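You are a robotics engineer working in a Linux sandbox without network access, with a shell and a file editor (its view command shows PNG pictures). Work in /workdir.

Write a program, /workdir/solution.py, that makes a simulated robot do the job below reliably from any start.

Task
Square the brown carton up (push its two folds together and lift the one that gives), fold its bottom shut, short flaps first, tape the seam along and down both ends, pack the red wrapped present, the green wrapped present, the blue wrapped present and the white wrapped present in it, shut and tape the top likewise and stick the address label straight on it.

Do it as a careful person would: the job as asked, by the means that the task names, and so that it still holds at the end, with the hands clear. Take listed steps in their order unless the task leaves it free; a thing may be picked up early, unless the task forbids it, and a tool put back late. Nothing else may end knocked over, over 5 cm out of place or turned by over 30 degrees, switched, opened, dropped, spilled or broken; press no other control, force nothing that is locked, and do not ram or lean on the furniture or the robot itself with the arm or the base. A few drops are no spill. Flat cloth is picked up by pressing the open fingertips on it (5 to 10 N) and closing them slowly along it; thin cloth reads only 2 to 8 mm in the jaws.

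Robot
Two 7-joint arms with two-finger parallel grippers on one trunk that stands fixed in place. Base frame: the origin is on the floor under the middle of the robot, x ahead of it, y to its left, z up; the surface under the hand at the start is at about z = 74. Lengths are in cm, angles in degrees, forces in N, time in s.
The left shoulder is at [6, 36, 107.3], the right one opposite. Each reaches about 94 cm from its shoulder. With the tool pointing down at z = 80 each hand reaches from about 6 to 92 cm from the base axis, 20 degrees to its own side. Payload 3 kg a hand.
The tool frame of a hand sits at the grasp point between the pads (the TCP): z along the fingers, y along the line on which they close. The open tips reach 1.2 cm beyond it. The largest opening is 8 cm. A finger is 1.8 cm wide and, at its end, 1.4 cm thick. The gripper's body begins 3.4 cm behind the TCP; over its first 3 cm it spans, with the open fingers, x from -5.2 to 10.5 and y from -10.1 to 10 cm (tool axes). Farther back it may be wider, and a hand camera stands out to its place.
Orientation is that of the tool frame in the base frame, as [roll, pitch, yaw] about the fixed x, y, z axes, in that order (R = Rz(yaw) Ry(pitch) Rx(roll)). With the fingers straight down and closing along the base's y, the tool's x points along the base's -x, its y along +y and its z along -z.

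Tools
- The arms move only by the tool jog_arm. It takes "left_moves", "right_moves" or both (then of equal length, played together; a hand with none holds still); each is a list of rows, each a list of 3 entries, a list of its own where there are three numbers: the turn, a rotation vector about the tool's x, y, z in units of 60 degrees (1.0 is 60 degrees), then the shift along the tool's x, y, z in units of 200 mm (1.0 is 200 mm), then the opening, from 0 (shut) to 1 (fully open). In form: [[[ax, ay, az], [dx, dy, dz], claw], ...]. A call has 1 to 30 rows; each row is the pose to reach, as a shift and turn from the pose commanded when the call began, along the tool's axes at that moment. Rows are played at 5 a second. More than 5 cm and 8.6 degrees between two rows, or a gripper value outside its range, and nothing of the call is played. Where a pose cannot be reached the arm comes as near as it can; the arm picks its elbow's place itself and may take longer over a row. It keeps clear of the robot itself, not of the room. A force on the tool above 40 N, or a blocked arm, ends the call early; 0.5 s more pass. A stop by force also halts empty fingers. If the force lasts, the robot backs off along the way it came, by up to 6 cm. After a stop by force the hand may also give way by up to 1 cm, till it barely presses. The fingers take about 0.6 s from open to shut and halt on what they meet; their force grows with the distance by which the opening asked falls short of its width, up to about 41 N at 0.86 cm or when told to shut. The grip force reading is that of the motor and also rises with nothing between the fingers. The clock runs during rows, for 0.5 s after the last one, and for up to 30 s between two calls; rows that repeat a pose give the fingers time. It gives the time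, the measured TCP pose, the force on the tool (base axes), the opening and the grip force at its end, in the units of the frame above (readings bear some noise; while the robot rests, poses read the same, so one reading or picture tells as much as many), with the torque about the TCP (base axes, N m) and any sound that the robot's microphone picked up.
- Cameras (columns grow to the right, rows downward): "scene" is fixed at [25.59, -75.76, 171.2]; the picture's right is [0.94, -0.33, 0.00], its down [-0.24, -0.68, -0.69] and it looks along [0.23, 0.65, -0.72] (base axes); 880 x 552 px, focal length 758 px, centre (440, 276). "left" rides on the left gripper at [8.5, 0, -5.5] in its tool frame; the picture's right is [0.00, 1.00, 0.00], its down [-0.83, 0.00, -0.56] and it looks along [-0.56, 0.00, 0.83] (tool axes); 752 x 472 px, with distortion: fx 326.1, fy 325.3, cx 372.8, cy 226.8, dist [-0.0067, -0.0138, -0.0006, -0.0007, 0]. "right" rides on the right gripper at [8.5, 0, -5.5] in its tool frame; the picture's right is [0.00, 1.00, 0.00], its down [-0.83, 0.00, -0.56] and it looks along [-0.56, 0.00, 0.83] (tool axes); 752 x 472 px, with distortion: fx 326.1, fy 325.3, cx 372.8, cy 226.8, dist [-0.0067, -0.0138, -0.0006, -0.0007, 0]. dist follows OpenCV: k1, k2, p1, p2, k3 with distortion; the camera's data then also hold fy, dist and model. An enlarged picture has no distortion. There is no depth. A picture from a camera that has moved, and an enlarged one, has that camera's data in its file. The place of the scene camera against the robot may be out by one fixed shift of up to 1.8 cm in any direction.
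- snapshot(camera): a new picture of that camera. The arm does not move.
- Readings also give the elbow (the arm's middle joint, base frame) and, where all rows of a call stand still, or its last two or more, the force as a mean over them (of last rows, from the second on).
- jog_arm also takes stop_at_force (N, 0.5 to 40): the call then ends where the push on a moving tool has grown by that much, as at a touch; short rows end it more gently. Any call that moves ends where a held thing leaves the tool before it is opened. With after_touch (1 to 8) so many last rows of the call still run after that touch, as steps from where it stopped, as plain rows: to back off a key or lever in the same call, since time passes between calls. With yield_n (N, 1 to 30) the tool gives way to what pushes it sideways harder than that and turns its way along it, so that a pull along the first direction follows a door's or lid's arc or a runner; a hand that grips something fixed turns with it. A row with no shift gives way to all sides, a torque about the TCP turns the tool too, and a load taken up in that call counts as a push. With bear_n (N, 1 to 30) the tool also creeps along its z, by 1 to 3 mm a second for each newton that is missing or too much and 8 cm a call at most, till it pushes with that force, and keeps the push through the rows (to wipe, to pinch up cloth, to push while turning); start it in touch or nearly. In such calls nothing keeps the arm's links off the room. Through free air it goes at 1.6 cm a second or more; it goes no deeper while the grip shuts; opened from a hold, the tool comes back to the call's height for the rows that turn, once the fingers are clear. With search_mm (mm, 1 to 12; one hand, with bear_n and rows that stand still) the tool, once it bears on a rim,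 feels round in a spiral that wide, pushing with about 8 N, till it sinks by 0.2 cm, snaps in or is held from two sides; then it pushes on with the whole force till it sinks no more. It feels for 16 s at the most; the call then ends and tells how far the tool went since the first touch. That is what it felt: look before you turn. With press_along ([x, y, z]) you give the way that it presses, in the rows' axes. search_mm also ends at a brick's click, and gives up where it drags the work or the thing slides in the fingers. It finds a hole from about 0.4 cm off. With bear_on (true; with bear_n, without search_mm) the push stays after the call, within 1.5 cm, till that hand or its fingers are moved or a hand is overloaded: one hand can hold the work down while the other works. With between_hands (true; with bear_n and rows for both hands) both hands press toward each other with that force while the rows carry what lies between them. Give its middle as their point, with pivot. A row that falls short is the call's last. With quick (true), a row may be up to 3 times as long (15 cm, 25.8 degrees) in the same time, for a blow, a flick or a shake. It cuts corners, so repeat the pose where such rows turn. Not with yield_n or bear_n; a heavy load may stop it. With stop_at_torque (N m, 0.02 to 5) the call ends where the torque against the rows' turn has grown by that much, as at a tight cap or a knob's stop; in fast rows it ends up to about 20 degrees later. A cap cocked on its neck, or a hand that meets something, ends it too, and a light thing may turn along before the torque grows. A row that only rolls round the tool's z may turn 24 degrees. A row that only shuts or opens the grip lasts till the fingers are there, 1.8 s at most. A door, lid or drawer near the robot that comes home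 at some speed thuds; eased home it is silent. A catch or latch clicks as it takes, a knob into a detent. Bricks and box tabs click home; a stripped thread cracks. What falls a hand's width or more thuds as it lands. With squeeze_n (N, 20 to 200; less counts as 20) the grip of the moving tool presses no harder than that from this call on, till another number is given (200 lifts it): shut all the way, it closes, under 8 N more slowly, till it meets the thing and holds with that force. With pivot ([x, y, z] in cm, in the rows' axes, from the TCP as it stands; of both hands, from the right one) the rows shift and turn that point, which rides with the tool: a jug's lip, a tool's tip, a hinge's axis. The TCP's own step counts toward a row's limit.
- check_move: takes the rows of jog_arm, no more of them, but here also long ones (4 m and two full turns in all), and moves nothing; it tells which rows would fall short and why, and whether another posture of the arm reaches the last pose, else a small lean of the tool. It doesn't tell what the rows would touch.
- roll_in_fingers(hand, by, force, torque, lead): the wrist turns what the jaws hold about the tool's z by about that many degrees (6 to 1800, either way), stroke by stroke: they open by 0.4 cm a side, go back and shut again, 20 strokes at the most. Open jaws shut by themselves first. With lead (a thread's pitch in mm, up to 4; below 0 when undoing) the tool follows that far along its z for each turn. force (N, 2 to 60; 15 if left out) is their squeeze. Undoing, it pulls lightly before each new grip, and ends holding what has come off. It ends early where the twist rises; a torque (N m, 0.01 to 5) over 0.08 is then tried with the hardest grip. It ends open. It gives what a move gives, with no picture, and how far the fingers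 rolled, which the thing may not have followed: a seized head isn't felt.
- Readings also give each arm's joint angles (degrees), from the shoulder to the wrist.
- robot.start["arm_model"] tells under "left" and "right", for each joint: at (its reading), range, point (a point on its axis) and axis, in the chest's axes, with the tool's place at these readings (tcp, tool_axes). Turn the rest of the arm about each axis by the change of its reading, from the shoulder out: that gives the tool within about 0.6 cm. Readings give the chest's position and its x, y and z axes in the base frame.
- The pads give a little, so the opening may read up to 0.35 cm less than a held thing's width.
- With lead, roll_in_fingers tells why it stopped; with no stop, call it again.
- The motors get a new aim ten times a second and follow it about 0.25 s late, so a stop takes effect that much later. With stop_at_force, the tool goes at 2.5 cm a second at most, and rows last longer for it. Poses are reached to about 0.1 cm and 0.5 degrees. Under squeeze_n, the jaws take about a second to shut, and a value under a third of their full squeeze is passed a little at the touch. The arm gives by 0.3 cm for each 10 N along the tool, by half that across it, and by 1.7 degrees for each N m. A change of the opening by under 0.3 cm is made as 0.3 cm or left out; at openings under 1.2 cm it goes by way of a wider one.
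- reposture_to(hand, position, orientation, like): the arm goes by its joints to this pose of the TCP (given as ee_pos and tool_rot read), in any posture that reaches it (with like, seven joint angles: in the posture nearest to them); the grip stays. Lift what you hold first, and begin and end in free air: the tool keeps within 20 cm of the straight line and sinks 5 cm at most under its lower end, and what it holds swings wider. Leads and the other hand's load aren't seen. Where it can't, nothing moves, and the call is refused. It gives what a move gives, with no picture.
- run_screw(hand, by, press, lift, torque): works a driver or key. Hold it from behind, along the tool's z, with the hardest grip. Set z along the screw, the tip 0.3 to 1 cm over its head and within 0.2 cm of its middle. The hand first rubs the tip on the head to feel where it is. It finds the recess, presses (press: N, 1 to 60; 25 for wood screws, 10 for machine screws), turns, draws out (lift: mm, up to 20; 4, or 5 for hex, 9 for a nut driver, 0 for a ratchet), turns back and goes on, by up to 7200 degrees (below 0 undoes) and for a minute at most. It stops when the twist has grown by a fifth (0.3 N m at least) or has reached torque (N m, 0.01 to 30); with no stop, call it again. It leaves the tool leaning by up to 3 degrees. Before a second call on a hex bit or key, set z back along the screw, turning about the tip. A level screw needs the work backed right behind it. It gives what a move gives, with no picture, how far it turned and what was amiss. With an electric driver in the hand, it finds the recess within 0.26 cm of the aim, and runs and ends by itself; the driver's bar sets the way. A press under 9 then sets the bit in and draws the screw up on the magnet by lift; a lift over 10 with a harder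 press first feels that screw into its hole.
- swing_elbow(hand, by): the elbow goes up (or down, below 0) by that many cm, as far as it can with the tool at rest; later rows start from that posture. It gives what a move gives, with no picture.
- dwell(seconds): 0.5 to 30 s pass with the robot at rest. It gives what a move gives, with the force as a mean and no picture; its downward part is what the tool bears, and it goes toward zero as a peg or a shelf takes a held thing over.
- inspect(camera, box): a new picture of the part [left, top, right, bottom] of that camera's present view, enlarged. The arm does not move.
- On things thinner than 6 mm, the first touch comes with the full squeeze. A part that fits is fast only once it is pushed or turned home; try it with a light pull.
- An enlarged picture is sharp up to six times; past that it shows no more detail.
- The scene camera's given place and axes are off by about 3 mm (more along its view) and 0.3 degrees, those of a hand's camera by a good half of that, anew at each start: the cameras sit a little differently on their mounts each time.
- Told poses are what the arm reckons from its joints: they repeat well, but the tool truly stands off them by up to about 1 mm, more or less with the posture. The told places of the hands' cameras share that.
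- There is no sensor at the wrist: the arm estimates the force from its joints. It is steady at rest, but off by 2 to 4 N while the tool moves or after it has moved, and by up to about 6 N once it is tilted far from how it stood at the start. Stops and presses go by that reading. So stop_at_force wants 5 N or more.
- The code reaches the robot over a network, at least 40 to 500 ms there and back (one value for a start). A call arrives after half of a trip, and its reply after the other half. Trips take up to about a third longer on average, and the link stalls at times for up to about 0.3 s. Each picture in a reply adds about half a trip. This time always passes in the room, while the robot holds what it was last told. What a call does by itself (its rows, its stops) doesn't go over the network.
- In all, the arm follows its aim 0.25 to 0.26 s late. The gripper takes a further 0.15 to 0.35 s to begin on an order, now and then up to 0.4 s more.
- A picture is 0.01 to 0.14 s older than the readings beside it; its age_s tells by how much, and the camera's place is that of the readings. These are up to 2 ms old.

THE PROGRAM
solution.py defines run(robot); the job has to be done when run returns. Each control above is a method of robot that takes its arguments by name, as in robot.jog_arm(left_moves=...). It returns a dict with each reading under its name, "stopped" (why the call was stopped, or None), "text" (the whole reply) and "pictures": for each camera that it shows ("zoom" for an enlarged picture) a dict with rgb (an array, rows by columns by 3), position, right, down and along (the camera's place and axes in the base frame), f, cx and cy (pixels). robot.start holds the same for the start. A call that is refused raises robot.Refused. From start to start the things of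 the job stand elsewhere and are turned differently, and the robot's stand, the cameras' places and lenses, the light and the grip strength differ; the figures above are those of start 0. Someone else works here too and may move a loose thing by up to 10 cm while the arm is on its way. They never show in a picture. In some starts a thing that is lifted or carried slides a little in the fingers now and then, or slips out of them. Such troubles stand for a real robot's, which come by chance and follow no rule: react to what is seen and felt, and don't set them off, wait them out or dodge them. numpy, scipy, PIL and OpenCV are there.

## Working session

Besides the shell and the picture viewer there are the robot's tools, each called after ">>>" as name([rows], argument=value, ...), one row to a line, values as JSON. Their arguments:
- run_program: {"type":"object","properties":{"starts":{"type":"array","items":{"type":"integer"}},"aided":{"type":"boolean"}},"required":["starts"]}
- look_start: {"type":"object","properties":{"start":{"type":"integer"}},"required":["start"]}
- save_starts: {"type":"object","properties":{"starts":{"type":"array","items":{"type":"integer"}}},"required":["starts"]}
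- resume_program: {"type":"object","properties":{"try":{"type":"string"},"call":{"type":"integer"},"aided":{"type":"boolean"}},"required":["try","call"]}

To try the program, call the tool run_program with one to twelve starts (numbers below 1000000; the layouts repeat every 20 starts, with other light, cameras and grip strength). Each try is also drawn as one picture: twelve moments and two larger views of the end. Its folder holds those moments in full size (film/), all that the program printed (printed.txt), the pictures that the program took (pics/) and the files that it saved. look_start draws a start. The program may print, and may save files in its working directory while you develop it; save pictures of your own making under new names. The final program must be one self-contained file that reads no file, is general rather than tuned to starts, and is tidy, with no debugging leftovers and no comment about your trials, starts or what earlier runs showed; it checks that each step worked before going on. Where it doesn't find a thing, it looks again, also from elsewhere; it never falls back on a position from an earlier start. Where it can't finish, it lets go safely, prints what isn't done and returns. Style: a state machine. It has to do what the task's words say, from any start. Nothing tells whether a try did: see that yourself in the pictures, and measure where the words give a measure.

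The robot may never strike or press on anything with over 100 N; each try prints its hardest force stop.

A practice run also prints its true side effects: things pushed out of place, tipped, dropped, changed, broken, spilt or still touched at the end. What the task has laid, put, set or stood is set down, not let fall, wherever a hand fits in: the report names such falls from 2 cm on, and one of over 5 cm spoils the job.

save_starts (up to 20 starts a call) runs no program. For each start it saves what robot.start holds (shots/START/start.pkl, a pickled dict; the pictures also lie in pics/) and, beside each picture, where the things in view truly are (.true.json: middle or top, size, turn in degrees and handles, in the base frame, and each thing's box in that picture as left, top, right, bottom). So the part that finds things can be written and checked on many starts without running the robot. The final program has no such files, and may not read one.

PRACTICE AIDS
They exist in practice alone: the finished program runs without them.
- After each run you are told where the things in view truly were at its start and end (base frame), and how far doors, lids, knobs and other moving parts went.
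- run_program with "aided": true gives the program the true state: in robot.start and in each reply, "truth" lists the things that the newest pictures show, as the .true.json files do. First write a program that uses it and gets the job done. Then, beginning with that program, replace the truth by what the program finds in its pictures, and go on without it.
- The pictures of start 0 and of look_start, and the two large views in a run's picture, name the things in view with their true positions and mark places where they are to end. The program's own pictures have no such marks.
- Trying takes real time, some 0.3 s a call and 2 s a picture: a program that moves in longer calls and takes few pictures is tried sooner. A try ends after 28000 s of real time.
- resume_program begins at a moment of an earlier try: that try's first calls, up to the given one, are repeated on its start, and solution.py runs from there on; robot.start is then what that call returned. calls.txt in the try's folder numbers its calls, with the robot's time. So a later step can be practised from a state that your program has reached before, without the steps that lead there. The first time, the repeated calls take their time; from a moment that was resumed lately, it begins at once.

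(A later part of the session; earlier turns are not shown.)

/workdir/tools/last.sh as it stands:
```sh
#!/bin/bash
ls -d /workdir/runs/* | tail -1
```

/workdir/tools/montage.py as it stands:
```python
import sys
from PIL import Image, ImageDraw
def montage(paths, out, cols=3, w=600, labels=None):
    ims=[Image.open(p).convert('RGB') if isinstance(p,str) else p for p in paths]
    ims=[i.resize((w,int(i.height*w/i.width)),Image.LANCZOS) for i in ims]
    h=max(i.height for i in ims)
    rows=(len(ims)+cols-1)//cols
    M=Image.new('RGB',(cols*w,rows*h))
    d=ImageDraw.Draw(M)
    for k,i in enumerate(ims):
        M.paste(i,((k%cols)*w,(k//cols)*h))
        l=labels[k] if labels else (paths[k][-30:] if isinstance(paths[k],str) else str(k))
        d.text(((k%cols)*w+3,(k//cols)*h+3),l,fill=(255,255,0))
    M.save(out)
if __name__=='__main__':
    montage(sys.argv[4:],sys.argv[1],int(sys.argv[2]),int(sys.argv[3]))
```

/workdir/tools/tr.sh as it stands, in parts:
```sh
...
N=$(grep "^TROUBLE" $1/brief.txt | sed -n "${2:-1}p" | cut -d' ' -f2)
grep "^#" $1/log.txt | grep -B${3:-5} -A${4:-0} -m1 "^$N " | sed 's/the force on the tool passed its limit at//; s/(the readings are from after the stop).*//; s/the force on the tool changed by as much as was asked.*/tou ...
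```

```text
truly, at the start (base frame, cm): brown carton middle [47.6, -9.4, 74.2], turned -63.0 degrees; wrapped present middle [37.7, 16.5, 76.5], turned 97.0 degrees; brown carton inside top [43.7, -11.4, 81.8], turned -63.0 degrees; wrapped present middle [36.9, 26.4, 76.7], turned 90.0 degrees; wrapped present middle [46.1, 17.1, 76.2], turned 92.0 degrees; wrapped present middle [45.3, 27.0, 76.4], turned 99.0 degrees; address label middle [65.1, 25.3, 81.5], turned -78.0 degrees; label feeder middle [67.7, 25.8, 77.7], turned -78.0 degrees; brown carton back wall middle [54.6, -22.7, 75.1], turned to 178.0 degrees (shut 90.0, open 0.0); brown carton back bottom flap middle [46.7, -26.8, 75.1], turned to 0.0 degrees (shut 90.0, open 0.0); brown carton right wall middle [56.2, -25.8, 74.4], turned to 2.0 degrees (shut 90.0, open 0.0); brown carton back top flap middle [62.4, -18.6, 75.1], turned to 0.0 degrees (shut 90.0, open 0.0); brown carton right bottom flap middle [48.6, -29.7, 74.4], turned to -0.0 degrees (shut 90.0, open 0.0); brown carton right top flap middle [63.7, -21.9, 74.4], turned to -0.0 degrees (shut 90.0, open 0.0); brown carton front bottom flap middle [39.8, -13.5, 74.2], turned to 0.0 degrees (shut 90.0, open 0.0); brown carton left wall middle [46.0, -6.3, 74.8], turned to 2.0 degrees (shut 90.0, open 0.0)
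truly, at the end (base frame, cm): brown carton middle [49.7, -14.6, 79.2], turned 14.0 degrees; address label middle [50.7, -19.0, 84.5], turned -76.0 degrees; brown carton front top flap middle [50.7, -18.3, 84.3], turned to 90.3 degrees (shut 90.0, open 0.0); brown carton left top flap middle [44.7, -23.6, 83.9], turned to 90.0 degrees (shut 90.0, open 0.0); brown carton right top flap middle [59.1, -20.3, 83.9], turned to 90.0 degrees (shut 90.0, open 0.0); brown carton back top flap middle [53.2, -25.6, 84.3], turned to 90.2 degrees (shut 90.0, open 0.0); present board middle [41.5, 21.8, 74.4], turned 94.0 degrees; brown carton left wall middle [41.1, -24.7, 79.2], turned to 87.4 degrees (shut 90.0, open 0.0); brown carton right wall middle [62.8, -19.3, 79.2], turned to 87.4 degrees (shut 90.0, open 0.0)
truly, parts that move: brown carton back wall turns from 90 (shut) to 0 (open) degrees: 178 at the start, 45.1 to 178 on the way, 92.6 at the end; brown carton back bottom flap turns from 90 (shut) to 0 (open) degrees: 0 at the start, -11.8 to 90.3 on the way, 90 at the end; brown carton right wall turns from 90 (shut) to 0 (open) degrees: 2 at the start, 2 to 134.9 on the way, 87.4 at the end; brown carton back top flap turns from 90 (shut) to 0 (open) degrees: 0 at the start, -125.3 to 90.3 on the way, 90.2 at the end; brown carton right bottom flap turns from 90 (shut) to 0 (open) degrees: -0 at the start, -0 to 119.9 on the way, 89.7 at the end; brown carton right top flap turns from 90 (shut) to 0 (open) degrees: -0 at the start, -0 to 120 on the way, 90 at the end; brown carton front bottom flap turns from 90 (shut) to 0 (open) degrees: 0 at the start, -2.4 to 90.3 on the way, 90 at the end; brown carton left wall turns from 90 (shut) to 0 (open) degrees: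 2 at the start, 2 to 134.9 on the way, 87.4 at the end
All done.

start 208: the program ran to its end; ended at 787 s after 366 calls; force stops 0; side effects: none; picture: runs/067_start208/film.png
truly, at the start (base frame, cm): brown carton middle [51.9, -9.2, 74.2], turned -114.0 degrees; wrapped present middle [37.4, 21.9, 76.5], turned 6.0 degrees; brown carton inside top [47.9, -7.4, 81.8], turned -114.0 degrees; wrapped present middle [47.4, 22.4, 76.7], turned -1.0 degrees; wrapped present middle [37.8, 13.5, 76.2], turned 1.0 degrees; wrapped present middle [47.8, 14.0, 76.4], turned 8.0 degrees; address label middle [65.8, 24.2, 81.5], turned -72.0 degrees; brown carton back wall middle [45.8, -22.9, 75.1], turned to 178.0 degrees (shut 90.0, open 0.0); brown carton back top flap middle [53.8, -26.6, 75.1], turned to 0.0 degrees (shut 90.0, open 0.0); brown carton left wall middle [53.4, -6.0, 74.8], turned to 2.0 degrees (shut 90.0, open 0.0); brown carton back bottom flap middle [37.7, -19.2, 75.1], turned to 0.0 degrees (shut 90.0, open 0.0); brown carton right wall middle [44.3, -26.1, 74.4], turned to 2.0 degrees (shut 90.0, open 0.0); brown carton front top flap middle [60.0, -12.9, 74.2], turned to 0.0 degrees (shut 90.0, open 0.0); label feeder middle [68.3, 25.0, 77.7], turned -72.0 degrees; brown carton left top flap middle [61.1, -9.5, 74.8], turned to 0.0 degrees (shut 90.0, open 0.0); brown carton right top flap middle [52.0, -29.6, 74.4], turned to -0.0 degrees (shut 90.0, open 0.0)
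truly, at the end (base frame, cm): brown carton middle [49.5, -15.1, 79.2], turned 14.0 degrees; address label middle [50.5, -19.5, 84.5], turned -76.0 degrees; brown carton front top flap middle [50.5, -18.8, 84.3], turned to 90.3 degrees (shut 90.0, open 0.0); brown carton left top flap middle [44.5, -24.1, 83.9], turned to 90.0 degrees (shut 90.0, open 0.0); brown carton right top flap middle [58.9, -20.8, 83.9], turned to 90.0 degrees (shut 90.0, open 0.0); brown carton back top flap middle [53.0, -26.1, 84.3], turned to 90.2 degrees (shut 90.0, open 0.0); brown carton left wall middle [40.9, -25.2, 79.2], turned to 87.4 degrees (shut 90.0, open 0.0); present board middle [42.6, 18.0, 74.4], turned 3.0 degrees; brown carton right wall middle [62.6, -19.7, 79.2], turned to 87.4 degrees (shut 90.0, open 0.0)
truly, parts that move: brown carton back wall turns from 90 (shut) to 0 (open) degrees: 178 at the start, 45 to 178 on the way, 92.6 at the end; brown carton back top flap turns from 90 (shut) to 0 (open) degrees: 0 at the start, -125.2 to 90.3 on the way, 90.2 at the end; brown carton left wall turns from 90 (shut) to 0 (open) degrees: 2 at the start, 2 to 135 on the way, 87.4 at the end; brown carton back bottom flap turns from 90 (shut) to 0 (open) degrees: 0 at the start, -14.6 to 90.3 on the way, 90 at the end; brown carton right wall turns from 90 (shut) to 0 (open) degrees: 2 at the start, 2 to 135 on the way, 87.4 at the end; brown carton front top flap turns from 90 (shut) to 0 (open) degrees: 0 at the start, -125 to 90.3 on the way, 90.3 at the end; brown carton left top flap turns from 90 (shut) to 0 (open) degrees: 0 at the start, -1 to 120.3 on the way, 90 at the end; brown carton right top flap turns from 90 (shut) to 0 (open) degrees: -0 at the start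, -0 to 119 on the way, 90 at the end
All done.

start 209: the program ran to its end; ended at 814 s after 350 calls; force stops 0; side effects: none; picture: runs/067_start209/film.png
truly, at the start (base frame, cm): brown carton middle [63.3, -9.0, 74.2], turned -108.0 degrees; wrapped present middle [48.6, 24.2, 76.5], turned -6.0 degrees; brown carton inside top [59.0, -7.6, 81.8], turned -108.0 degrees; wrapped present middle [58.5, 22.7, 76.7], turned -13.0 degrees; wrapped present middle [47.3, 15.9, 76.2], turned -11.0 degrees; wrapped present middle [57.2, 14.4, 76.4], turned -4.0 degrees; address label middle [77.8, 20.1, 81.5], turned -79.0 degrees; brown carton back wall middle [58.6, -23.2, 75.1], turned to 178.0 degrees (shut 90.0, open 0.0); brown carton back bottom flap middle [50.1, -20.5, 75.1], turned to 0.0 degrees (shut 90.0, open 0.0); brown carton right wall middle [57.4, -26.6, 74.4], turned to 2.0 degrees (shut 90.0, open 0.0); brown carton right bottom flap middle [49.4, -23.9, 74.4], turned to -0.0 degrees (shut 90.0, open 0.0); brown carton back top flap middle [67.0, -26.0, 75.1], turned to 0.0 degrees (shut 90.0, open 0.0); brown carton front bottom flap middle [54.8, -6.2, 74.2], turned to 0.0 degrees (shut 90.0, open 0.0); brown carton left wall middle [64.4, -5.7, 74.8], turned to 2.0 degrees (shut 90.0, open 0.0); brown carton left bottom flap middle [56.3, -3.0, 74.8], turned to 0.0 degrees (shut 90.0, open 0.0); brown carton right top flap middle [65.5, -29.2, 74.4], turned to -0.0 degrees (shut 90.0, open 0.0)
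truly, at the end (base frame, cm): brown carton middle [53.1, -14.7, 79.2], turned 11.0 degrees; address label middle [53.8, -18.9, 84.5], turned -79.0 degrees; brown carton front top flap middle [53.8, -18.5, 84.3], turned to 90.2 degrees (shut 90.0, open 0.0); brown carton left top flap middle [47.6, -23.4, 83.9], turned to 89.9 degrees (shut 90.0, open 0.0); brown carton back top flap middle [55.9, -25.9, 84.3], turned to 90.2 degrees (shut 90.0, open 0.0); brown carton right top flap middle [62.1, -20.9, 83.9], turned to 89.9 degrees (shut 90.0, open 0.0); brown carton left wall middle [43.9, -24.3, 79.2], turned to 87.4 degrees (shut 90.0, open 0.0); present board middle [52.9, 19.3, 74.4], turned -9.0 degrees
truly, parts that move: brown carton back wall turns from 90 (shut) to 0 (open) degrees: 178 at the start, 45 to 178 on the way, 92.6 at the end; brown carton back bottom flap turns from 90 (shut) to 0 (open) degrees: 0 at the start, -14 to 90.3 on the way, 90 at the end; brown carton right wall turns from 90 (shut) to 0 (open) degrees: 2 at the start, 2 to 135 on the way, 87.4 at the end; brown carton right bottom flap turns from 90 (shut) to 0 (open) degrees: -0 at the start, -0 to 118.9 on the way, 89.7 at the end; brown carton back top flap turns from 90 (shut) to 0 (open) degrees: 0 at the start, -124.3 to 90.3 on the way, 90.2 at the end; brown carton front bottom flap turns from 90 (shut) to 0 (open) degrees: 0 at the start, -2.1 to 90.3 on the way, 90 at the end; brown carton left wall turns from 90 (shut) to 0 (open) degrees: 2 at the start, 2 to 135 on the way, 87.4 at the end; brown carton left bottom flap turns from 90 (shut) to 0 (open) degrees: 0 at the start, 0 to 121 on the way, 89.7 at the end
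All done.
```

```bash
cd /workdir
for s in 192 194 197; do echo "== $s"; sed -n '/^>take_label/,$p' runs/067_start$s/brief.txt | head -9 | cut -c1-200; done
grep "take_label\|stick_label" runs/067_start192/log.txt | grep "^#" | head -22 | sed 's/the force on the tool changed by as much as was asked.*/touch/' | cut -c1-170
```

```text
== 192
>take_label #339 t724 r[0.3,-3.2,2.0]t0 g[0.3,4.1,2.2]t0 b[0.3,-3.4,5.1]t0 w[0.3,4.0,5.7]t0
 #343 carton [54.9,1.9,5.2] z84 sh0 L[90,91] S[90,90] m0.96 | err [0.5,0.2,0.0] 0.2 th87 [90,90,90,90]
>stick_label #348 t748 
 #356 find_label_on_lid  NONE true[50.3,1.3,92.9]-96.0 tilt89 tilt89
TROUBLE #356 stick_label the label is not on the carton
>look_again #356 t763 
 #360 carton [54.7,1.8,5.7] z84 sh-1 L[91,90] S[90,90] m0.78 | err [0.2,0.1,0.0] 0.7 th87 [90,90,90,90]
>take_label #360 t767 r[0.3,-3.1,2.1]t0 g[0.4,4.1,2.2]t0 b[0.3,-3.3,5.1]t0 w[0.3,3.9,5.7]t0
 #363 find_label  NONE true[63.2,16.9,92.8]-91.0 tilt93
== 194
>take_label #400 t834 r[0.3,-3.1,2.0]t0 g[0.2,4.0,2.2]t0 b[0.2,-2.6,5.1]t0 w[0.2,4.0,5.7]t0
 #404 carton [54.3,6.5,5.9] z84 sh-1 L[91,89] S[90,90] m1.00 | err [-0.2,0.1,0.0] -0.1 th87 [90,90,90,90]
>stick_label #409 t858 
 #417 find_label_on_lid  NONE true[49.9,5.8,92.9]-98.0 tilt91 tilt91
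TROUBLE #417 stick_label the label is not on the carton
>look_again #417 t873 
 #420 carton [54.3,6.4,6.2] z84 sh-2 L[91,89] S[90,90] m0.87 | err [-0.1,-0.1,0.0] 0.2 th87 [90,90,90,90]
>take_label #420 t876 r[0.2,-3.1,2.1]t0 g[0.2,4.2,2.2]t0 b[0.2,-2.6,5.1]t0 w[0.2,4.1,5.7]t0
 #423 find_label  NONE true[65.3,27.1,92.9]-61.0 tilt86
== 197
>take_label #407 t886 r[-0.2,-4.1,2.0]t0 g[0.2,3.8,2.2]t0 b[-0.1,-4.2,5.1]t0 w[0.1,3.7,5.7]t0
 #411 carton [47.9,-15.8,21.6] z84 sh2 L[91,89] S[90,90] m0.87 | err [-0.4,-0.5,0.0] 0.6 th88 [90,90,90,90]
#414 ['take_label:1959'] stopped in row 7 (left hand): the force on the tool passed its limit at 40 N (the readings are from after the stop); the commanded
TROUBLE #414 take_label stopped in row 7 (left hand): the force on the tool passed its limit at 40 N (the readings are from after the stop)
>look_again #416 t910 
 #419 carton [47.9,-15.2,21.4] z84 sh1 L[92,90] S[90,90] m0.87 | err [-0.2,0.1,0.0] 0.4 th88 [90,90,90,90]
>take_label #419 t913 r[0.0,-4.1,2.0]t0 g[0.3,3.9,2.2]t0 b[0.1,-4.2,5.1]t0 w[0.3,3.8,5.7]t0
 #422 find_label  NONE true[53.1,25.2,92.9]-60.0 tilt90
 #424 find_label  NONE true[53.0,25.1,93.0]-55.0 tilt91
#340 t727  stand_by:1300 take_label:1942 | r[49.2,-26.1,112.0] F[0,0,1] o7.99 g0 q[13,-20,0,133,0,68,-52]
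#341 t730  take_label:1944 | l[66.4,19.3,98.5] F[1,-1,0] o7.79 g0 q[13,18,2,107,-1,54,-44]
#342 snapshot left take_label:1945
#343 snapshot right carton_stayed:1304 take_label:1951
#344 t735  take_label:1957 | l[63.4,19.6,89.7] F[2,0,4] o3.47 g0 q[30,20,-16,123,-141,14,65]
#345 t740  take_label:1958 | l[66.8,19.5,85.3] F[1,2,1] o3.47 g0 q[26,30,-13,114,-144,14,70]
#346 t742  take_label:1959 | l[65.7,19.5,83.9] F[1,0,2] o0.03 g39 q[26,30,-11,116,-146,17,72]
#347 t743  take_label:1960 | l[65.7,19.5,83.9] F[1,1,2] o0.03 g38 q[26,30,-11,116,-146,17,72]
#348 t748  take_label:1961 | l[66.8,19.5,95.3] F[0,3,1] o0.03 g39 q[34,19,-24,117,-127,6,50]
#349 t750  stick_label:1967 | l[52.6,5.2,101.2] F[2,0,2] o0.03 g39 q[53,-1,-16,137,-85,32,24]
#350 t752  stick_label:1968 | l[52.7,5.2,94.2] F[2,1,2] o0.03 g39 q[52,8,-16,135,-96,30,39]
#351 t755  stick_label:1969 | l[49.8,4.9,87.4] F[2,0,2] o0.03 g39 q[54,15,-19,135,-87,21,35]
#352 t756  stick_label:1970 | l[49.8,4.9,87.4] F[1,1,1] o1.22 g0 q[54,15,-19,135,-87,20,35]
#353 t759  stick_label:1971 | l[47.9,4.7,89.8] F[1,2,2] o1.22 g0 q[55,10,-18,139,-83,23,31]
#354 t761  stick_label:1972 | l[44.9,4.5,93.7] F[2,1,2] o1.22 g0 q[57,0,-15,144,-76,28,24]
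#355 t763  stick_label:1975 | l[54.1,2.3,98.5] F[-1,0,0] o7.96 g0 q[49,12,-14,116,4,52,-52]
#356 snapshot left stick_label:1976
#361 t770  stand_by:1300 take_label:1942 | r[49.3,-26.0,112.0] F[0,2,2] o7.99 g0 q[13,-20,0,132,0,68,-52]
#362 t773  take_label:1944 | l[66.4,19.6,98.4] F[0,0,1] o7.96 g0 q[16,18,0,107,0,54,-45]
#363 snapshot left take_label:1945
#364 t774  take_label:1944 | l[66.4,19.6,98.5] F[0,-1,1] o7.96 g0 q[16,18,0,108,0,54,-45]
#365 snapshot left take_label:1945
```

```bash
cd /workdir; ls runs/067_start192/pics | tail -24 | grep png | tr '\n' ' '; ls runs/067_start192/film; cat tools/v.sh; sed -n '/^def find_label(/,/^def find_board/p' src/p3*.py; grep -n "^LABEL\|^UNDER_LABEL\|^FEEDER" src/p3*.py
```

```text
433_left.png 434_right.png 438_left.png 440_left.png 442_left.png 444_left.png 446_left.png 447_right.png 450_left.png 452_left.png 454_left.png 456_left.png 00_0s.png
01_41s.png
02_65s.png
03_106s.png
04_139s.png
05_202s.png
06_251s.png
07_357s.png
08_442s.png
09_612s.png
10_724s.png
11_825s.png
#!/bin/bash
# montage of the newest run's pictures: v.sh cols width [sed range]
cd /workdir; d=${RUN:-$(tools/last.sh)}
python3 tools/montage.py view/m.png ${1:-3} ${2:-500} $(ls $d/pics/*.png | grep -v /000_ | sed -n "${3:-1,\$p}")
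def find_label(views):
    """Frame of the label on its feeder, x from its free end, which faces the robot, into the feeder."""
    plan = plan_view(views, lambda view: ramp(shade(view), -0.6, 0.3), LABEL_Z)
    place, score = spot(plan, [(-1, FEEDER), (1, LABEL)], range(0, 360, 6))
    place[2], stuck = wrap(place[2], 180), rectangle(-2, 5.7, -3.8, 3.8)

    def paper(view):
        inside = view.cover([level(*place, LABEL_Z) @ stuck]) & view.seen
        return ramp(view.light, np.percentile(view.light[inside], 70) - 0.6, 0.3) if inside.any() else 0 * view.light
    place, match = fit(views, paper, lambda p: [level(*p, LABEL_Z) @ stuck], place, (0.5, 0.5, 4), rough=False)
    return level(*place, LABEL_Z) if score > 0.55 and match > 0.4 else None


def find_label_on_lid(view, guess):
    """Frame of the label where it lies flat on the carton."""
    place, match = fit([view], lambda view: -cardboard(view), lambda p: [level(*p, guess.p[2]) @ LABEL],
                       (*guess.p[:2], guess.yaw), (0.7, 0.7, 5), rough=False)
    return level(*place, guess.p[2]) if match > 0.5 else None


def find_board(views, taken):
8:LABEL_Z = TABLE + 7.5
9:LABEL = box((-5.7, 5.7), (-3.8, 3.8), (0,))
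10:UNDER_LABEL = box((-5.7, -3.3), (-3.8, 3.8), (-7.5, 0.5))
11:FEEDER = box((-3.3, 8.5), (-6, 6), (-7.5, 0))
```

```bash
cd /workdir; cat solution.py; ls runs | tail -30; wc -l src/*
```

```text
import sys; sys.path.insert(0,'/workdir/dev')
import probe
def run(robot):
    probe.run(robot,stop=lambda name,job: name=='look_again' and sum(job.setbacks.values())>16)
065_start169
065_start172
065_start173
065_start176
065_start177
065_start179
066_start180
066_start181
066_start182
066_start183
066_start184
066_start185
066_start186
066_start187
066_start188
066_start189
066_start190
066_start191
067_start192
067_start193
067_start194
067_start195
067_start196
067_start197
067_start198
067_start199
067_start201
067_start206
067_start208
067_start209
   130 src/p1_geom.py
   169 src/p2_vision.py
   284 src/p3_things.py
   127 src/p4_carton.py
   204 src/p5_poses.py
   160 src/p6_scene.py
   132 src/p7_arms.py
   833 src/p8_job.py
  2039 total
```

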